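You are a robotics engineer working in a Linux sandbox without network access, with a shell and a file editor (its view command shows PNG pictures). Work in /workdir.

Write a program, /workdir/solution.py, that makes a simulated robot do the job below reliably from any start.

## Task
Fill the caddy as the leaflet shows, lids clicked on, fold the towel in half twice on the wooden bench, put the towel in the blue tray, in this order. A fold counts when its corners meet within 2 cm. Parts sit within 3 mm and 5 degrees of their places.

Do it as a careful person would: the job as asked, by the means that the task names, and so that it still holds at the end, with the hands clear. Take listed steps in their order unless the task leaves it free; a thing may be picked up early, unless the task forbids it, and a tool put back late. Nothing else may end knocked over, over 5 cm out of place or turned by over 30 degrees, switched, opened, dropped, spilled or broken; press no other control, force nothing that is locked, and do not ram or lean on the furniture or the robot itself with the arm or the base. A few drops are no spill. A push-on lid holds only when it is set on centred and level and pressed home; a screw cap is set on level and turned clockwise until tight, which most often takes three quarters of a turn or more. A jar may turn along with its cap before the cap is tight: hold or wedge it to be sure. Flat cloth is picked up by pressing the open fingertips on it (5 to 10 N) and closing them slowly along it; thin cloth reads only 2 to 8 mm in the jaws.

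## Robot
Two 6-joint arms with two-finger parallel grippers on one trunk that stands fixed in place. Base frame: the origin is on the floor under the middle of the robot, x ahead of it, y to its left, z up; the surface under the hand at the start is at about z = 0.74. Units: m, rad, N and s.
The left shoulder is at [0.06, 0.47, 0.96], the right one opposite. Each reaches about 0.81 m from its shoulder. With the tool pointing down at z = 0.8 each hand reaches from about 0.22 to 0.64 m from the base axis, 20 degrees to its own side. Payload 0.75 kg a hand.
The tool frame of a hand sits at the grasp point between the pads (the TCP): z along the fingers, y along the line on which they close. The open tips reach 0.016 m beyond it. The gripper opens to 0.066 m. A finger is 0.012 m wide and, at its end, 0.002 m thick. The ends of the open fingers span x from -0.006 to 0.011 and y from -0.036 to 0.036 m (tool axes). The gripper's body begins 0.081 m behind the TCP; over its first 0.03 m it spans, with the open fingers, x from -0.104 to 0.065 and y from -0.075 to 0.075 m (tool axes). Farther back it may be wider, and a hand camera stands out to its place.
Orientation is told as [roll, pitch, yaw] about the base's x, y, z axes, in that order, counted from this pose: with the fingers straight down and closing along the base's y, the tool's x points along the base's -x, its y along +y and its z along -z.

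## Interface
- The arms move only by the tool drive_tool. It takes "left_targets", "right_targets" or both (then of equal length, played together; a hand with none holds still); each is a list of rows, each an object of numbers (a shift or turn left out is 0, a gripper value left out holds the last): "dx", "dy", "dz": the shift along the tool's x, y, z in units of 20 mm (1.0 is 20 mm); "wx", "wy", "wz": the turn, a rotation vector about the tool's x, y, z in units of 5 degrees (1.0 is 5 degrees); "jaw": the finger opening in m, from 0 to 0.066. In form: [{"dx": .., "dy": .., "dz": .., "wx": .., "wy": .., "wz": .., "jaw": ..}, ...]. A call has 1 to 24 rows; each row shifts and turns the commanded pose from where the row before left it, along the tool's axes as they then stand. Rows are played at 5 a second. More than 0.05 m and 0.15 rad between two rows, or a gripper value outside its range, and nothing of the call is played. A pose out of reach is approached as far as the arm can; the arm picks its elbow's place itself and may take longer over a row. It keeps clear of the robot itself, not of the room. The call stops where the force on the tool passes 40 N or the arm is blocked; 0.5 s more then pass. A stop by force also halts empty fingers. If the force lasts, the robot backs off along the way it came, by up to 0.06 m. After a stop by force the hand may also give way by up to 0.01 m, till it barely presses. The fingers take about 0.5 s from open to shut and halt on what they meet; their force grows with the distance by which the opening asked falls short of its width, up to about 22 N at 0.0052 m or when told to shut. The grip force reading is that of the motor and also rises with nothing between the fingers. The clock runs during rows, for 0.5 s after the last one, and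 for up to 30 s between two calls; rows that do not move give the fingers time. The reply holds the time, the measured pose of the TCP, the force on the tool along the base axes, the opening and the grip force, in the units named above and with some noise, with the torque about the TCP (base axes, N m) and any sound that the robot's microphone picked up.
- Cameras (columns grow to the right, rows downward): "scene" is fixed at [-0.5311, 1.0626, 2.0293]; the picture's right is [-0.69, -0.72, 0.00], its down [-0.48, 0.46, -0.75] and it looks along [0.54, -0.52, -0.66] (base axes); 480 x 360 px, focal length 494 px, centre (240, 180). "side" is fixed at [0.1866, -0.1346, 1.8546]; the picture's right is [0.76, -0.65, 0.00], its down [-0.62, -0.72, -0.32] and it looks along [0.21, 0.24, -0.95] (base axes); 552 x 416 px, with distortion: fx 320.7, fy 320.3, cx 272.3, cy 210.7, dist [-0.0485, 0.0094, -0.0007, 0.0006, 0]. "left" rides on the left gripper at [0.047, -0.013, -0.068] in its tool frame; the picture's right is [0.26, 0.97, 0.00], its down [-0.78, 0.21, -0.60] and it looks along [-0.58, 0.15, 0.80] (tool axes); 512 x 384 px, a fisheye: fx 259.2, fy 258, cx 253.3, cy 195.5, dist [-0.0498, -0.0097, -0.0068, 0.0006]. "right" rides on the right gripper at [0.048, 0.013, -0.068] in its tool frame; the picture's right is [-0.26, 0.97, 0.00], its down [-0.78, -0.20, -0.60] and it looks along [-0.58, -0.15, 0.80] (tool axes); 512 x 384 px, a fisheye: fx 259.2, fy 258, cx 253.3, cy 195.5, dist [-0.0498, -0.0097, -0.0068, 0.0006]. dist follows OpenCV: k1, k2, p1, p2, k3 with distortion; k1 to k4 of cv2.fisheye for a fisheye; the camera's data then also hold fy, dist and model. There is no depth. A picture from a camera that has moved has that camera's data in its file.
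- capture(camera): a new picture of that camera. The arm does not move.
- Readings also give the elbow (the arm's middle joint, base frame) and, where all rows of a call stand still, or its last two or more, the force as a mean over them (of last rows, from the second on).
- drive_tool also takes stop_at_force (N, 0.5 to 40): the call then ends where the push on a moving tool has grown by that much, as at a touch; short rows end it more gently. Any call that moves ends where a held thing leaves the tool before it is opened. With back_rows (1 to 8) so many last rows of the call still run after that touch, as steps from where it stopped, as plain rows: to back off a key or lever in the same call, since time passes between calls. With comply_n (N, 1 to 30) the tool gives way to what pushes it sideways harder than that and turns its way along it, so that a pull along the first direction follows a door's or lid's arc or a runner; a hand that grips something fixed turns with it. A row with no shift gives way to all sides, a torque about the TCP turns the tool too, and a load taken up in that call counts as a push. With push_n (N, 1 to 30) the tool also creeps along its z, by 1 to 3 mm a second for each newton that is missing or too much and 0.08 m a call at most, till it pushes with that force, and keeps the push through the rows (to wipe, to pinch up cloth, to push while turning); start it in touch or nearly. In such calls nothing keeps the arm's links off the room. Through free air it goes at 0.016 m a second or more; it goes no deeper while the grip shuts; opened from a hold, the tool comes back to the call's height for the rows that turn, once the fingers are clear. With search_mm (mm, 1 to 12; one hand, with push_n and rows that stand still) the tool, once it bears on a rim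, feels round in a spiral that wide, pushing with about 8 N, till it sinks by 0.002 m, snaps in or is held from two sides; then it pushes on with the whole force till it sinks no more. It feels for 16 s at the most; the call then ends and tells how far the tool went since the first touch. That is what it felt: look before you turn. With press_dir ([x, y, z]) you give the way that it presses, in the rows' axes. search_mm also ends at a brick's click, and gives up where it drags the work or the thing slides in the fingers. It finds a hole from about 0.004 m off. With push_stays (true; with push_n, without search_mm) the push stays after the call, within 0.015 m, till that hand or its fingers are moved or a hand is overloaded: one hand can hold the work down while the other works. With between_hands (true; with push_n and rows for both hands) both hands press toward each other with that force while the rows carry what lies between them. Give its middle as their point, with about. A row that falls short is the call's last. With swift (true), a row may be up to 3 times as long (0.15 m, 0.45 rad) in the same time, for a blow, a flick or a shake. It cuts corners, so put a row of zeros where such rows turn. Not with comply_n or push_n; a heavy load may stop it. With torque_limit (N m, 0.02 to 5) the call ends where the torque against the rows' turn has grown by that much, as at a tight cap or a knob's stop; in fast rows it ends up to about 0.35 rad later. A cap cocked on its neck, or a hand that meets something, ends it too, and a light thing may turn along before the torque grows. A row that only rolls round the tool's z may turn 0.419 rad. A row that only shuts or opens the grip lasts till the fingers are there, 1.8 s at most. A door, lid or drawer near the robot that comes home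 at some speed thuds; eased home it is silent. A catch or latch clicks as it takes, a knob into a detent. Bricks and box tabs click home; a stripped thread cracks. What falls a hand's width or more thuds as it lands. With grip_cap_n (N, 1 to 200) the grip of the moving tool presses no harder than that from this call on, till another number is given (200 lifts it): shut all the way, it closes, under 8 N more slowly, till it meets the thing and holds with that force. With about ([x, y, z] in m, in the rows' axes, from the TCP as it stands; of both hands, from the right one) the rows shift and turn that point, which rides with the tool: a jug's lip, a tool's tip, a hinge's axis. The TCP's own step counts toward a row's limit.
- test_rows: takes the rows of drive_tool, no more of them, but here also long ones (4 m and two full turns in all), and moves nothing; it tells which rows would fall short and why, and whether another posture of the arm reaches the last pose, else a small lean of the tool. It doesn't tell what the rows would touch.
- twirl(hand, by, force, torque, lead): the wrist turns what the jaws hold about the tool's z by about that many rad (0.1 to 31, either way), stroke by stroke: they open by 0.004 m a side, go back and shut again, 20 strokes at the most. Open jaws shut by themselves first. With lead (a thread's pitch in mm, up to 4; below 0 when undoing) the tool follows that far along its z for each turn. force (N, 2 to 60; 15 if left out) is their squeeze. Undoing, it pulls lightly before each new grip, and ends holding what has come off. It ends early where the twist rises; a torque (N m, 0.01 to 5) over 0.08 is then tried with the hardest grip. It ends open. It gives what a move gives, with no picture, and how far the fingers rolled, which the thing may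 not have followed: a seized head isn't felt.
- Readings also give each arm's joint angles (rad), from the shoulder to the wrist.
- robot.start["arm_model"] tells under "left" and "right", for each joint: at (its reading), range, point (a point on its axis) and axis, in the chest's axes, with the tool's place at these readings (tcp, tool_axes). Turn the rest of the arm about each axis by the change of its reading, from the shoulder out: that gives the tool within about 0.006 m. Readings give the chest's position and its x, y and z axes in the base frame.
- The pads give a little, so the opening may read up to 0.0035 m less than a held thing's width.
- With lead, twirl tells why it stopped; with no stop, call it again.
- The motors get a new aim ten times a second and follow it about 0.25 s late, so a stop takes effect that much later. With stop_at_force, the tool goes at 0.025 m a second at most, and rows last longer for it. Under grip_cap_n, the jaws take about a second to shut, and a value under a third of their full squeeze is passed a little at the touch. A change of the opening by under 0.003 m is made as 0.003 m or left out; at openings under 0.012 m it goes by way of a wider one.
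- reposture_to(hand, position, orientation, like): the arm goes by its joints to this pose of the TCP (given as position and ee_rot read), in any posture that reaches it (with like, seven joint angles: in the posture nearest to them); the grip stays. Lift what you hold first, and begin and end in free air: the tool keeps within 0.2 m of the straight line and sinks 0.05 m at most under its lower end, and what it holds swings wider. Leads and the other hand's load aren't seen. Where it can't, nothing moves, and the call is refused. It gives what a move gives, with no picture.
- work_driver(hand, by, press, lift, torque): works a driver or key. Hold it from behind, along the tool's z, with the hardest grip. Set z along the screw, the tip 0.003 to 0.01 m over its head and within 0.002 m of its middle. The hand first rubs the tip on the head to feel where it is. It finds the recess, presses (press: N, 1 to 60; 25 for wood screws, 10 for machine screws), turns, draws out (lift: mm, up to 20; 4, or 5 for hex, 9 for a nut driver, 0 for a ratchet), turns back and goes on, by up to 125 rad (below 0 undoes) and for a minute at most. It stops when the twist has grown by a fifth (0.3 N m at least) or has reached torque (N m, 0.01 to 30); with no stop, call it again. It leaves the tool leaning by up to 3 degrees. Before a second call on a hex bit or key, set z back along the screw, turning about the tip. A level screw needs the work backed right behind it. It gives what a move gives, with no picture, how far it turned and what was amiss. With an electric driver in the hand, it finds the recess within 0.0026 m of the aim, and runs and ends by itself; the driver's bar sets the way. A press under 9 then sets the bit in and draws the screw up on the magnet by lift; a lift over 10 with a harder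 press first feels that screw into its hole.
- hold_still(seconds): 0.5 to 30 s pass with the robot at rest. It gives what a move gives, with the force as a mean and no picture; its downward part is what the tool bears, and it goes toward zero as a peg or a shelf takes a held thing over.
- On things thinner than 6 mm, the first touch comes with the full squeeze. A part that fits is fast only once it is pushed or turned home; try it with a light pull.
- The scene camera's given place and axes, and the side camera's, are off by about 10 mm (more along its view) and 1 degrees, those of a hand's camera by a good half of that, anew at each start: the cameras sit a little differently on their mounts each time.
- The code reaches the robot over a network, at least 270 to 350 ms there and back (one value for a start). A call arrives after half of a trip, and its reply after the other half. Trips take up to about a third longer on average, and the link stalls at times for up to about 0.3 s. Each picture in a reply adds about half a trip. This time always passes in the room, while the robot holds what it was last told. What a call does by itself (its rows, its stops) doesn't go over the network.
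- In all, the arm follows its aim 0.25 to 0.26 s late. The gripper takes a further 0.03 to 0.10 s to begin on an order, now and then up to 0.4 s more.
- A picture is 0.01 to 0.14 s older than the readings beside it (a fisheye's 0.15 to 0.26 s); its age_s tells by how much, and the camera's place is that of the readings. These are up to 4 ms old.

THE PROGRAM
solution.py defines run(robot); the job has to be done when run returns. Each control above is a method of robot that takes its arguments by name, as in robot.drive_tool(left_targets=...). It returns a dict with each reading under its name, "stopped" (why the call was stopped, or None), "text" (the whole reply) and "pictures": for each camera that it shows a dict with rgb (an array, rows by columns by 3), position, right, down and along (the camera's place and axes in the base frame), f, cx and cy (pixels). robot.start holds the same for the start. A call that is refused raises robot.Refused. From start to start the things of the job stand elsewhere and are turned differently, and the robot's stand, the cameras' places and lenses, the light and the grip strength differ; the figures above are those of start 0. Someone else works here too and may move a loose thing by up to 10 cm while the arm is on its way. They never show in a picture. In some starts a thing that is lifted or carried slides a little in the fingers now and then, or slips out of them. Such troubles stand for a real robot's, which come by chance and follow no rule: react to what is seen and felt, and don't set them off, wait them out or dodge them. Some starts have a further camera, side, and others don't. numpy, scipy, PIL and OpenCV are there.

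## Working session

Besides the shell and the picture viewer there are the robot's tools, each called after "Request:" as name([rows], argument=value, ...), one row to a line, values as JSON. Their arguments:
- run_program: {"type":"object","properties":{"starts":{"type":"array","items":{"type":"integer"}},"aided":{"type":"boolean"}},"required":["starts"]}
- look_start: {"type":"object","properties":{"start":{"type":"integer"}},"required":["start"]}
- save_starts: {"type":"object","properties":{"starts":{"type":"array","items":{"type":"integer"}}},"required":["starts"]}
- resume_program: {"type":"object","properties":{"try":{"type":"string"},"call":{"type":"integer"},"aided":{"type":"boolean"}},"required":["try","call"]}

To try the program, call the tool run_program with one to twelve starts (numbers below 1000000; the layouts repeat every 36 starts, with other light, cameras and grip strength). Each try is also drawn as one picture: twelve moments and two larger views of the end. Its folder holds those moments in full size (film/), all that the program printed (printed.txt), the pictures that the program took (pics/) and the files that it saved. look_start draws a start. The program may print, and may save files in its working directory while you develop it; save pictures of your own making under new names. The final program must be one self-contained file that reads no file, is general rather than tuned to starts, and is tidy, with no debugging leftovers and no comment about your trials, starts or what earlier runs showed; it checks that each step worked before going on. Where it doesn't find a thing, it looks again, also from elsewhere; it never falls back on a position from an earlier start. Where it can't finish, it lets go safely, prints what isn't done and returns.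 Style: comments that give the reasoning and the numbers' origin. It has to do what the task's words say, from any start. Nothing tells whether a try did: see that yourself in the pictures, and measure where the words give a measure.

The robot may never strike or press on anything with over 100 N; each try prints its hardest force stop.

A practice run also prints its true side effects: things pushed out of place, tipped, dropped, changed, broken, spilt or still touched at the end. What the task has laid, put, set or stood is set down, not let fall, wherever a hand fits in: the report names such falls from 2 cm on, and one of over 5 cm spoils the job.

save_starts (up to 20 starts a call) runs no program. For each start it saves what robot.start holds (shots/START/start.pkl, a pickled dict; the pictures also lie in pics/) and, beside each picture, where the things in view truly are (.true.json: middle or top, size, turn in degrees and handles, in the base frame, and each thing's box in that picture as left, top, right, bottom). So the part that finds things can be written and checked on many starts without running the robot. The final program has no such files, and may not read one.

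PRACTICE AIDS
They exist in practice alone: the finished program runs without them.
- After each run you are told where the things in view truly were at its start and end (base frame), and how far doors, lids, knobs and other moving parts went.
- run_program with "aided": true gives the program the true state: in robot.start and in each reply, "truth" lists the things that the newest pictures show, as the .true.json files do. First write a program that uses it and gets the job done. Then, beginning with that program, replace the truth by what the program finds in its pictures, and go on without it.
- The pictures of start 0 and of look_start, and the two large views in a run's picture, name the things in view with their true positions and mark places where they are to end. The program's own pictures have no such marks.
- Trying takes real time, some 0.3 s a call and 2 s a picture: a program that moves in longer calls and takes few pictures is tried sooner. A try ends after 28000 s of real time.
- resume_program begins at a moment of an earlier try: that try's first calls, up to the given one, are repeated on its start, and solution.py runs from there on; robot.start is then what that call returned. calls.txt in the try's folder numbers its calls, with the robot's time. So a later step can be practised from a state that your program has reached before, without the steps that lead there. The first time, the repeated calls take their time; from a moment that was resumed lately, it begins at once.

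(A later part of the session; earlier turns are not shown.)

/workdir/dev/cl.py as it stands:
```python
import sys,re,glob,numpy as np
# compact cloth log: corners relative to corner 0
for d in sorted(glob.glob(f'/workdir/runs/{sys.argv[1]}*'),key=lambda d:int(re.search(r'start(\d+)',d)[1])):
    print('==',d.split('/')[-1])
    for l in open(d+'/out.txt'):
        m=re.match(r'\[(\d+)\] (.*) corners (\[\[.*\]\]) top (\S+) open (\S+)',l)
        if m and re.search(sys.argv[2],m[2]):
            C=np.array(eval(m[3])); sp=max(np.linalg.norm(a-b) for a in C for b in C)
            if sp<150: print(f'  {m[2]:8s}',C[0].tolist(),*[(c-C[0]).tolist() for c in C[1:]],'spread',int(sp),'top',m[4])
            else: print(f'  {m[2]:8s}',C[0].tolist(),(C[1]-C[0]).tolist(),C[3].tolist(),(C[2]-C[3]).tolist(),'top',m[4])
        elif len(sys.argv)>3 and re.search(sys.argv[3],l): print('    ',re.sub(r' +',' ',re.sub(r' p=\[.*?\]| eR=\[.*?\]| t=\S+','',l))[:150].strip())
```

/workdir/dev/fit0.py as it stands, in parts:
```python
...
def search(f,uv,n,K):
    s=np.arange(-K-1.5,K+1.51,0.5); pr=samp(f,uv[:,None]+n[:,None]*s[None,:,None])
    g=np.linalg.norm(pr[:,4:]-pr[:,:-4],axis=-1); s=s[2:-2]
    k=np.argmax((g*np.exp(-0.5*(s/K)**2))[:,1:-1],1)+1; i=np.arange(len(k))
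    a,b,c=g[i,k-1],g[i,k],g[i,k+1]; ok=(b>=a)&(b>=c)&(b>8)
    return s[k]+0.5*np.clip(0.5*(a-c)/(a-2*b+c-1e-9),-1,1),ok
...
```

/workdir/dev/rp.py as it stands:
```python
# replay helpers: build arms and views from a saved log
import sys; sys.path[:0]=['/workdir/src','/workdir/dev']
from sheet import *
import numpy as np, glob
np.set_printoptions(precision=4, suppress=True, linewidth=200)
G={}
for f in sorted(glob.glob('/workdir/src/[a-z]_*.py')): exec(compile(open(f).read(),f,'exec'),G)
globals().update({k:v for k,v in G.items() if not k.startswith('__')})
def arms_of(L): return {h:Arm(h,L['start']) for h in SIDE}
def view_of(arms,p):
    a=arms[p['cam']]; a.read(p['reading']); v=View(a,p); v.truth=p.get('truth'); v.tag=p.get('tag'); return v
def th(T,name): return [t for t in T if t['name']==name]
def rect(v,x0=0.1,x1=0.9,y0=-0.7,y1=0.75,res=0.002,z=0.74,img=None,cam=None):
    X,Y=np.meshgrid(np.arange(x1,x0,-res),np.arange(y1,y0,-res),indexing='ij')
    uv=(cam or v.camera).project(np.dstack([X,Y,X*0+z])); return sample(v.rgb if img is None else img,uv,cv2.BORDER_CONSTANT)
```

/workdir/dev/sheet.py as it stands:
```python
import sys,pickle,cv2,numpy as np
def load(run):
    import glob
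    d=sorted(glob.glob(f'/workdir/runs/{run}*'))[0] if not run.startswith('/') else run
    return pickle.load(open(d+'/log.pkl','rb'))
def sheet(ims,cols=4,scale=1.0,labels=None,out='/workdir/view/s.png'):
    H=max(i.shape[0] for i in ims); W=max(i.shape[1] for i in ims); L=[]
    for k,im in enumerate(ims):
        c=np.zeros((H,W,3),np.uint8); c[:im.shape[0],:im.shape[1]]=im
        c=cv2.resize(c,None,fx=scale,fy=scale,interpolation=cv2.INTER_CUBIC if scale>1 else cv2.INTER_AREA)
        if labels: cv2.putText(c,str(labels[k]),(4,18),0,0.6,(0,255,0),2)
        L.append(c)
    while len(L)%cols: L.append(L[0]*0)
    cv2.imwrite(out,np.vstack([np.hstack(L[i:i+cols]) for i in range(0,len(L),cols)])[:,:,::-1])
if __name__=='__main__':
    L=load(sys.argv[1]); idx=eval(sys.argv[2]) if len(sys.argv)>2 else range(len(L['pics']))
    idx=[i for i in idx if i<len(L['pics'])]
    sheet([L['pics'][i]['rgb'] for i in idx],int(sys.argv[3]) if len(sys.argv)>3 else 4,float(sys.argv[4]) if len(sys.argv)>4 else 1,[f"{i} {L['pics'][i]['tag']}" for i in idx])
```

Request:
run_program(starts=[3,43,80,130,147,184,235,268], aided=true)

```text
start 3: the program ran to its end; ended at 107 s after 55 calls; force stops 0; side effects: none; picture: runs/017_start3/film.png
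truly, at the start (base frame, m): topping caddy middle [0.272, 0.323, 0.755], turned -91.0 degrees; syrup bottle middle [0.478, 0.332, 0.799], turned 111.0 degrees; oil bottle middle [0.569, 0.428, 0.799], turned 66.0 degrees; sugar shaker middle [0.389, 0.399, 0.772], turned 84.0 degrees; cocoa shaker middle [0.486, 0.532, 0.772], turned -131.0 degrees; bottle lid middle [0.453, 0.456, 0.757], turned 95.0 degrees; bottle lid middle [0.381, 0.471, 0.757], turned 12.0 degrees; shaker lid middle [0.383, 0.283, 0.747], turned -26.0 degrees; shaker lid middle [0.645, 0.349, 0.747], turned -134.0 degrees; towel middle [0.402, 0.004, 0.741], its own corners [[0.236, -0.229, 0.741], [0.554, -0.233, 0.741], [0.561, 0.229, 0.741], [0.244, 0.232, 0.743]], 100% lying open; wooden bench top [0.51, 0.0, 0.74], turned -90.0 degrees; blue tray top [0.365, -0.365, 0.745], turned -90.0 degrees; topping set leaflet middle [0.728, 0.064, 0.873], turned -96.0 degrees; blue tray middle [0.365, -0.365, 0.755], turned -90.0 degrees
truly, at the end (base frame, m): topping caddy middle [0.272, 0.323, 0.755], turned -91.0 degrees; syrup bottle middle [0.478, 0.332, 0.799], turned 111.0 degrees; oil bottle middle [0.569, 0.428, 0.799], turned 66.0 degrees; sugar shaker middle [0.389, 0.399, 0.772], turned 84.0 degrees; cocoa shaker middle [0.486, 0.532, 0.772], turned -131.0 degrees; bottle lid middle [0.453, 0.456, 0.757], turned 95.0 degrees; bottle lid middle [0.381, 0.471, 0.757], turned 12.0 degrees; shaker lid middle [0.383, 0.283, 0.747], turned -26.0 degrees; shaker lid middle [0.645, 0.349, 0.747], turned -134.0 degrees; towel middle [0.35, -0.111, 0.746], its own corners [[0.395, -0.071, 0.745], [0.429, -0.001, 0.747], [0.439, -0.01, 0.743], [0.438, -0.012, 0.741]], 26% lying open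; wooden bench top [0.51, 0.0, 0.74], turned -90.0 degrees; blue tray top [0.365, -0.365, 0.745], turned -90.0 degrees; blue tray middle [0.365, -0.365, 0.755], turned -90.0 degrees; topping set leaflet middle [0.728, 0.064, 0.873], turned -96.0 degrees

start 43: the program ran to its end; ended at 127 s after 66 calls; force stops 0; side effects: tea towel is still touched; picture: runs/017_start43/film.png
truly, at the start (base frame, m): topping caddy middle [0.368, 0.35, 0.755], turned -89.0 degrees; syrup bottle middle [0.695, 0.238, 0.799], turned 51.0 degrees; oil bottle middle [0.442, 0.468, 0.799], turned 106.0 degrees; sugar shaker middle [0.619, 0.446, 0.772], turned 172.0 degrees; cocoa shaker middle [0.533, 0.55, 0.772], turned -130.0 degrees; bottle lid middle [0.517, 0.301, 0.757], turned 62.0 degrees; bottle lid middle [0.556, 0.364, 0.757], turned 12.0 degrees; shaker lid middle [0.601, 0.284, 0.747], turned -30.0 degrees; shaker lid middle [0.609, 0.561, 0.747], turned 74.0 degrees; towel middle [0.532, -0.008, 0.741], its own corners [[0.365, -0.24, 0.741], [0.683, -0.245, 0.741], [0.692, 0.216, 0.741], [0.375, 0.221, 0.743]], 100% lying open; wooden bench top [0.61, 0.0, 0.74], turned -90.0 degrees; blue tray top [0.465, -0.365, 0.745], turned -90.0 degrees
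truly, at the end (base frame, m): topping caddy middle [0.368, 0.35, 0.755], turned -89.0 degrees; syrup bottle middle [0.695, 0.238, 0.799], turned 51.0 degrees; oil bottle middle [0.442, 0.468, 0.799], turned 106.0 degrees; sugar shaker middle [0.619, 0.446, 0.772], turned 172.0 degrees; cocoa shaker middle [0.533, 0.55, 0.772], turned -130.0 degrees; bottle lid middle [0.517, 0.301, 0.757], turned 62.0 degrees; bottle lid middle [0.556, 0.364, 0.757], turned 12.0 degrees; shaker lid middle [0.601, 0.284, 0.747], turned -30.0 degrees; shaker lid middle [0.609, 0.561, 0.747], turned 74.0 degrees; towel middle [0.364, -0.172, 0.894], its own corners [[0.433, -0.209, 1.016], [0.398, -0.116, 0.991], [0.403, -0.122, 0.987], [0.378, -0.175, 0.814]], 9% lying open; wooden bench top [0.61, 0.0, 0.74], turned -90.0 degrees; blue tray top [0.465, -0.365, 0.745], turned -90.0 degrees; blue tray middle [0.465, -0.365, 0.755], turned -90.0 degrees

start 80: the program ran to its end; ended at 159 s after 77 calls; force stops 0; side effects: none; picture: runs/017_start80/film.png
truly, at the start (base frame, m): topping caddy middle [0.323, 0.341, 0.755], turned -92.0 degrees; syrup bottle middle [0.457, 0.288, 0.799], turned -13.0 degrees; oil bottle middle [0.354, 0.464, 0.799], turned 172.0 degrees; sugar shaker middle [0.677, 0.442, 0.772], turned -91.0 degrees; cocoa shaker middle [0.67, 0.264, 0.772], turned -142.0 degrees; bottle lid middle [0.579, 0.366, 0.757], turned 149.0 degrees; bottle lid middle [0.54, 0.429, 0.757], turned -177.0 degrees; shaker lid middle [0.598, 0.259, 0.747], turned -77.0 degrees; shaker lid middle [0.526, 0.294, 0.747], turned -19.0 degrees; towel middle [0.442, -0.055, 0.741], its own corners [[0.281, -0.292, 0.741], [0.599, -0.288, 0.741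], [0.596, 0.173, 0.741], [0.279, 0.17, 0.743]], 100% lying open; wooden bench top [0.56, -0.05, 0.74], turned -90.0 degrees; blue tray top [0.415, -0.415, 0.745], turned -90.0 degrees
truly, at the end (base frame, m): topping caddy middle [0.323, 0.341, 0.755], turned -92.0 degrees; syrup bottle middle [0.457, 0.288, 0.799], turned -13.0 degrees; oil bottle middle [0.354, 0.464, 0.799], turned 172.0 degrees; sugar shaker middle [0.677, 0.442, 0.772], turned -91.0 degrees; cocoa shaker middle [0.67, 0.264, 0.772], turned -142.0 degrees; bottle lid middle [0.579, 0.366, 0.757], turned 149.0 degrees; bottle lid middle [0.54, 0.429, 0.757], turned -177.0 degrees; shaker lid middle [0.598, 0.259, 0.747], turned -77.0 degrees; shaker lid middle [0.526, 0.294, 0.747], turned -19.0 degrees; towel middle [0.4, -0.416, 0.757], its own corners [[0.279, -0.431, 0.746], [0.317, -0.471, 0.756], [0.323, -0.468, 0.755], [0.331, -0.464, 0.799]], 23% lying open; wooden bench top [0.56, -0.05, 0.74], turned -90.0 degrees; blue tray top [0.415, -0.415, 0.745], turned -90.0 degrees; blue tray middle [0.415, -0.415, 0.755], turned -90.0 degrees

start 130: the program crashed; ended at 20 s after 13 calls; force stops 0; side effects: none; picture: runs/017_start130/film.png
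truly, at the start (base frame, m): topping caddy middle [0.393, 0.335, 0.755], turned -90.0 degrees; syrup bottle middle [0.577, 0.313, 0.799], turned 71.0 degrees; oil bottle middle [0.533, 0.416, 0.799], turned -102.0 degrees; sugar shaker middle [0.674, 0.29, 0.772], turned -31.0 degrees; cocoa shaker middle [0.591, 0.566, 0.772], turned 3.0 degrees; bottle lid middle [0.664, 0.438, 0.757], turned 148.0 degrees; bottle lid middle [0.5, 0.282, 0.757], turned -155.0 degrees; shaker lid middle [0.436, 0.478, 0.747], turned -43.0 degrees; shaker lid middle [0.329, 0.489, 0.747], turned 170.0 degrees; towel middle [0.547, 0.004, 0.741], its own corners [[0.371, -0.221, 0.741], [0.688, -0.239, 0.741], [0.717, 0.22, 0.741], [0.401, 0.239, 0.743]], 100% lying open; wooden bench top [0.61, 0.0, 0.74], turned -90.0 degrees; blue tray top [0.465, -0.365, 0.745], turned -90.0 degrees; blue tray middle [0.465, -0.365, 0.755], turned -90.0 degrees
truly, at the end (base frame, m): topping caddy middle [0.393, 0.335, 0.755], turned -90.0 degrees; syrup bottle middle [0.577, 0.313, 0.799], turned 71.0 degrees; oil bottle middle [0.533, 0.416, 0.799], turned -102.0 degrees; sugar shaker middle [0.674, 0.29, 0.772], turned -31.0 degrees; cocoa shaker middle [0.591, 0.566, 0.772], turned 3.0 degrees; bottle lid middle [0.664, 0.438, 0.757], turned 148.0 degrees; bottle lid middle [0.5, 0.282, 0.757], turned -155.0 degrees; shaker lid middle [0.436, 0.478, 0.747], turned -43.0 degrees; shaker lid middle [0.329, 0.489, 0.747], turned 170.0 degrees; towel middle [0.547, 0.004, 0.741], its own corners [[0.371, -0.221, 0.741], [0.688, -0.239, 0.741], [0.717, 0.22, 0.741], [0.401, 0.239, 0.743]], 100% lying open; wooden bench top [0.61, 0.0, 0.74], turned -90.0 degrees; blue tray top [0.465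, -0.365, 0.745], turned -90.0 degrees; blue tray middle [0.465, -0.365, 0.755], turned -90.0 degrees; topping set leaflet middle [0.807, -0.002, 0.873], turned -96.0 degrees
Traceback (most recent call last):
  File "solution.py", line 6, in run
    C=fold1(rig); rig.look(L); rig.look(R)
  File "<string>", line 49, in fold1
  File "/workdir/src/a_base.py", line 56, in at_height
    return np.array([point[0], point[1], z])
                     ~~~~~^^^
TypeError: 'NoneType' object is not subscriptable

start 147: the program ran to its end; ended at 128 s after 65 calls; force stops 0; side effects: tea towel is still touched; picture: runs/017_start147/film.png
truly, at the start (base frame, m): topping caddy middle [0.272, 0.323, 0.755], turned -91.0 degrees; syrup bottle middle [0.478, 0.332, 0.799], turned 111.0 degrees; oil bottle middle [0.569, 0.428, 0.799], turned 66.0 degrees; sugar shaker middle [0.389, 0.399, 0.772], turned 84.0 degrees; cocoa shaker middle [0.486, 0.532, 0.772], turned -131.0 degrees; bottle lid middle [0.453, 0.456, 0.757], turned 95.0 degrees; bottle lid middle [0.381, 0.471, 0.757], turned 12.0 degrees; shaker lid middle [0.383, 0.283, 0.747], turned -26.0 degrees; shaker lid middle [0.645, 0.349, 0.747], turned -134.0 degrees; towel middle [0.402, 0.004, 0.741], its own corners [[0.236, -0.229, 0.741], [0.554, -0.233, 0.741], [0.561, 0.229, 0.741], [0.244, 0.232, 0.743]], 100% lying open; wooden bench top [0.51, 0.0, 0.74], turned -90.0 degrees; blue tray top [0.365, -0.365, 0.745], turned -90.0 degrees; topping set leaflet middle [0.728, 0.064, 0.873], turned -96.0 degrees; blue tray middle [0.365, -0.365, 0.755], turned -90.0 degrees
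truly, at the end (base frame, m): topping caddy middle [0.272, 0.323, 0.755], turned -91.0 degrees; syrup bottle middle [0.478, 0.332, 0.799], turned 111.0 degrees; oil bottle middle [0.569, 0.428, 0.799], turned 66.0 degrees; sugar shaker middle [0.389, 0.399, 0.772], turned 84.0 degrees; cocoa shaker middle [0.486, 0.532, 0.772], turned -131.0 degrees; bottle lid middle [0.453, 0.456, 0.757], turned 95.0 degrees; bottle lid middle [0.381, 0.471, 0.757], turned 12.0 degrees; shaker lid middle [0.383, 0.283, 0.747], turned -26.0 degrees; shaker lid middle [0.645, 0.349, 0.747], turned -134.0 degrees; towel middle [0.349, -0.173, 0.89], its own corners [[0.393, -0.229, 1.008], [0.388, -0.215, 1.013], [0.419, -0.195, 0.992], [0.296, -0.168, 0.796]], 9% lying open; wooden bench top [0.51, 0.0, 0.74], turned -90.0 degrees; blue tray top [0.365, -0.365, 0.745], turned -90.0 degrees; blue tray middle [0.365, -0.365, 0.755], turned -90.0 degrees; topping set leaflet middle [0.728, 0.064, 0.873], turned -96.0 degrees

start 184: the program ran to its end; ended at 128 s after 65 calls; force stops 0; side effects: tea towel is still touched; picture: runs/017_start184/film.png
truly, at the start (base frame, m): topping caddy middle [0.308, 0.408, 0.755], turned -85.0 degrees; syrup bottle middle [0.539, 0.469, 0.799], turned 88.0 degrees; oil bottle middle [0.344, 0.546, 0.799], turned 67.0 degrees; sugar shaker middle [0.419, 0.569, 0.772], turned -48.0 degrees; cocoa shaker middle [0.753, 0.49, 0.772], turned -7.0 degrees; bottle lid middle [0.438, 0.406, 0.757], turned -171.0 degrees; bottle lid middle [0.62, 0.515, 0.757], turned -66.0 degrees; shaker lid middle [0.527, 0.317, 0.747], turned -124.0 degrees; shaker lid middle [0.595, 0.349, 0.747], turned 77.0 degrees; towel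 middle [0.41, 0.055, 0.741], its own corners [[0.234, -0.171, 0.741], [0.551, -0.188, 0.741], [0.579, 0.272, 0.741], [0.262, 0.29, 0.743]], 100% lying open; wooden bench top [0.56, 0.05, 0.74], turned -90.0 degrees; blue tray top [0.415, -0.315, 0.745], turned -90.0 degrees; blue tray middle [0.415, -0.315, 0.755], turned -90.0 degrees
truly, at the end (base frame, m): topping caddy middle [0.308, 0.408, 0.755], turned -85.0 degrees; syrup bottle middle [0.539, 0.469, 0.799], turned 88.0 degrees; oil bottle middle [0.344, 0.546, 0.799], turned 67.0 degrees; sugar shaker middle [0.419, 0.569, 0.772], turned -48.0 degrees; cocoa shaker middle [0.753, 0.49, 0.772], turned -7.0 degrees; bottle lid middle [0.438, 0.406, 0.757], turned -171.0 degrees; bottle lid middle [0.62, 0.515, 0.757], turned -66.0 degrees; shaker lid middle [0.527, 0.317, 0.747], turned -124.0 degrees; shaker lid middle [0.595, 0.349, 0.747], turned 77.0 degrees; towel middle [0.356, -0.133, 0.896], its own corners [[0.424, -0.171, 1.017], [0.427, -0.171, 1.014], [0.439, -0.123, 1.001], [0.398, -0.111, 0.807]], 9% lying open; wooden bench top [0.56, 0.05, 0.74], turned -90.0 degrees; blue tray top [0.415, -0.315, 0.745], turned -90.0 degrees; blue tray middle [0.415, -0.315, 0.755], turned -90.0 degrees; topping set leaflet middle [0.786, 0.142, 0.873], turned -95.0 degrees

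start 235: the program ran to its end; ended at 113 s after 55 calls; force stops 0; side effects: none; picture: runs/017_start235/film.png
truly, at the start (base frame, m): topping caddy middle [0.329, 0.375, 0.755], turned -96.0 degrees; syrup bottle middle [0.61, 0.355, 0.799], turned 179.0 degrees; oil bottle middle [0.757, 0.494, 0.799], turned -17.0 degrees; sugar shaker middle [0.678, 0.307, 0.772], turned 10.0 degrees; cocoa shaker middle [0.486, 0.392, 0.772], turned 5.0 degrees; bottle lid middle [0.662, 0.441, 0.757], turned 15.0 degrees; bottle lid middle [0.595, 0.446, 0.757], turned 157.0 degrees; shaker lid middle [0.301, 0.545, 0.747], turned 77.0 degrees; shaker lid middle [0.516, 0.494, 0.747], turned -96.0 degrees; towel middle [0.492, 0.062, 0.741], its own corners [[0.35, -0.186, 0.741], [0.666, -0.159, 0.741], [0.629, 0.301, 0.741], [0.313, 0.274, 0.743]], 100% lying open; wooden bench top [0.56, 0.05, 0.74], turned -90.0 degrees; blue tray top [0.415, -0.315, 0.745], turned -90.0 degrees; blue tray middle [0.415, -0.315, 0.755], turned -90.0 degrees
truly, at the end (base frame, m): topping caddy middle [0.329, 0.375, 0.755], turned -96.0 degrees; syrup bottle middle [0.61, 0.355, 0.799], turned 179.0 degrees; oil bottle middle [0.757, 0.494, 0.799], turned -17.0 degrees; sugar shaker middle [0.678, 0.307, 0.772], turned 10.0 degrees; cocoa shaker middle [0.486, 0.392, 0.772], turned 5.0 degrees; bottle lid middle [0.662, 0.441, 0.757], turned 15.0 degrees; bottle lid middle [0.595, 0.446, 0.757], turned 157.0 degrees; shaker lid middle [0.301, 0.545, 0.747], turned 77.0 degrees; shaker lid middle [0.516, 0.494, 0.747], turned -96.0 degrees; towel middle [0.374, -0.058, 0.746], its own corners [[0.421, -0.023, 0.744], [0.459, 0.054, 0.745], [0.454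, 0.047, 0.743], [0.452, 0.046, 0.741]], 27% lying open; wooden bench top [0.56, 0.05, 0.74], turned -90.0 degrees; blue tray top [0.415, -0.315, 0.745], turned -90.0 degrees; blue tray middle [0.415, -0.315, 0.755], turned -90.0 degrees; topping set leaflet middle [0.773, 0.015, 0.873], turned -84.0 degrees

start 268: the program ran to its end; ended at 124 s after 66 calls; force stops 0; side effects: tea towel is still touched; picture: runs/017_start268/film.png
truly, at the start (base frame, m): topping caddy middle [0.395, 0.37, 0.755], turned -77.0 degrees; syrup bottle middle [0.594, 0.539, 0.799], turned 3.0 degrees; oil bottle middle [0.716, 0.37, 0.799], turned 130.0 degrees; sugar shaker middle [0.702, 0.517, 0.772], turned -125.0 degrees; cocoa shaker middle [0.545, 0.349, 0.772], turned 1.0 degrees; bottle lid middle [0.618, 0.34, 0.757], turned -84.0 degrees; bottle lid middle [0.347, 0.502, 0.757], turned 111.0 degrees; shaker lid middle [0.699, 0.281, 0.747], turned -5.0 degrees; shaker lid middle [0.636, 0.431, 0.747], turned 26.0 degrees; towel middle [0.483, 0.011, 0.741], its own corners [[0.318, -0.223, 0.741], [0.636, -0.225, 0.741], [0.641, 0.236, 0.741], [0.324, 0.239, 0.743]], 100% lying open; wooden bench top [0.61, 0.0, 0.74], turned -90.0 degrees; blue tray top [0.465, -0.365, 0.745], turned -90.0 degrees
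truly, at the end (base frame, m): topping caddy middle [0.395, 0.37, 0.755], turned -77.0 degrees; syrup bottle middle [0.594, 0.539, 0.799], turned 3.0 degrees; oil bottle middle [0.716, 0.37, 0.799], turned 130.0 degrees; sugar shaker middle [0.702, 0.517, 0.772], turned -125.0 degrees; cocoa shaker middle [0.545, 0.349, 0.772], turned 1.0 degrees; bottle lid middle [0.618, 0.34, 0.757], turned -84.0 degrees; bottle lid middle [0.347, 0.502, 0.757], turned 111.0 degrees; shaker lid middle [0.699, 0.281, 0.747], turned -5.0 degrees; shaker lid middle [0.636, 0.431, 0.747], turned 26.0 degrees; towel middle [0.354, -0.159, 0.89], its own corners [[0.442, -0.195, 0.992], [0.435, -0.201, 0.98], [0.431, -0.185, 0.98], [0.436, -0.15, 0.809]], 9% lying open; wooden bench top [0.61, 0.0, 0.74], turned -90.0 degrees; blue tray top [0.465, -0.365, 0.745], turned -90.0 degrees; blue tray middle [0.465, -0.365, 0.755], turned -90.0 degrees
```

```bash
cd /workdir; python dev/cl.py 017 'fold|hang|tray' 'variant|two|four|FAIL|STOP|short' | cut -c1-200; cat > dev/v3.py <<'E'
from rp import *
import re
# rows: starts; columns: the first picture for each regex (in order)
ims=[];lab=[]; cols=sys.argv[3].split(',')
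for s in eval(sys.argv[2]):
    L=load(f'{sys.argv[1]}_start{s}'); P=[p for p in L['pics'] if p['cam'] in SIDE]; k=0
    for c in cols:
        m=[i for i in range(k,len(P)) if re.search(c,P[i]['tag']+' '+P[i]['cam'])]
        if m: k=m[0]+1; ims.append(P[m[0]]['rgb'][:300,40:472]); lab.append(f"{s} {P[m[0]]['tag']}")
        else: ims.append(np.zeros((300,432,3),np.uint8)); lab.append('')
sheet(ims,len(cols),float(sys.argv[4]),lab)
E
python dev/v3.py 017 '(3,43,80,130,147,184,235,268)' 'held,laid,fold 2,held,laid,tray' 0.55
```

```text
== 017_start3
     variant 0.036 0 0.016
  fold 1   [425, -245, 741] [9, 6, 0] [452, 216, 741] [0, 5, 1] top 0.756
     two edge -1 h 1.3 z 741.4 F 4.6 15.6 jaw 10.1 e 4.5
  fold 2   [395, -71, 745] [34, 70, 2] [44, 61, -2] [43, 59, -4] spread 77 top 0.773
== 017_start43
     variant 0.045 0 0.016
  fold 1   [432, -244, 742] [10, 6, -1] [455, 215, 741] [5, 6, 1] top 0.757
     two edge -3 h 0.8 z 740.9 F 2.1 12.8 jaw 4.8 e 4.8
  fold 2   [440, -7, 746] [11, 6, 0] [11, -7, -3] [6, -12, -5] spread 19 top 0.779
     four edge 1 h 2.1 z 742.1 F 8.2 7.5 jaw 3.3 e 4.3
  hanging  [432, -209, 1016] [-33, 91, -27] [378, -177, 814] [27, 54, 171] top 1.028
     FAILED 0.0033
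== 017_start80
     variant 0.055 0 0.016
  fold 1   [430, -284, 742] [13, 7, -1] [443, 176, 741] [-1, 8, 1] top 0.756
     two edge -2 h 1.3 z 741.4 F 7.2 16.6 jaw 11.5 e 6.4
  fold 2   [431, -46, 748] [7, 9, 1] [12, 6, -6] [12, -2, -7] spread 14 top 0.778
     four edge 1 h 1.0 z 741.0 F 4.5 6.5 jaw 4.1 e 5.3
  hanging  [393, -264, 1034] [21, 15, 6] [25, 28, -13] [30, 43, -21] spread 56 top 1.04
  in tray  [279, -431, 746] [38, -40, 10] [44, -37, 9] [52, -33, 53] spread 81 top 0.799
== 017_start130
     variant 0.036 1 0.022
== 017_start147
     variant 0.045 1 0.022
  fold 1   [422, -241, 742] [11, 6, -1] [446, 219, 741] [2, 7, 1] top 0.756
     two edge 0 h 0.7 z 740.7 F 1.5 14.2 jaw 5.2 e 4.8
  fold 2   [422, -1, 745] [12, 5, -2] [17, -13, -3] [14, -18, -4] spread 23 top 0.778
     four edge -3 h 1.4 z 741.5 F 7.8 5.7 jaw 3.1 e 1.8
  hanging  [392, -229, 1007] [-5, 14, 6] [296, -167, 795] [123, -28, 197] top 1.026
     FAILED 0.0029
== 017_start184
     variant 0.055 1 0.022
  fold 1   [431, -187, 741] [11, 7, 0] [446, 273, 741] [2, 7, 1] top 0.756
     two edge -6 h 0.8 z 740.8 F 3.5 13.2 jaw 8.1 e 3.5
  fold 2   [428, 44, 746] [11, 3, -1] [15, 0, -4] [13, -7, -5] spread 15 top 0.774
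     four edge 8 h 3.7 z 743.7 F 6.8 7.0 jaw 14.2 e 1.9
  hanging  [422, -173, 1017] [2, 0, -4] [399, -114, 807] [40, -8, 194] top 1.025
     FAILED 0.0133
== 017_start235
     variant 0.036 0 0.016
  fold 1   [443, -174, 741] [10, 6, 0] [445, 287, 741] [0, 6, 1] top 0.756
     two edge -8 h 6.1 z 746.3 F 3.2 11.6 jaw 3.1 e 4.3
  fold 2   [421, -23, 744] [38, 77, 1] [33, 70, -1] [31, 69, -3] spread 85 top 0.787
== 017_start268
     variant 0.045 0 0.016
  fold 1   [444, -220, 742] [11, 10, -1] [444, 240, 741] [1, 8, 1] top 0.757
     two edge -5 h 1.7 z 741.7 F 3.5 14.8 jaw 5.1 e 4.3
  fold 2   [435, 7, 746] [9, 0, -2] [10, 0, -4] [9, -7, -5] spread 12 top 0.767
     four edge 11 h 2.7 z 742.7 F 7.7 7.4 jaw 3.1 e 5.5
  hanging  [441, -195, 992] [-6, -7, -11] [435, -151, 809] [-5, -34, 171] top 1.019
     FAILED 0.0031
```

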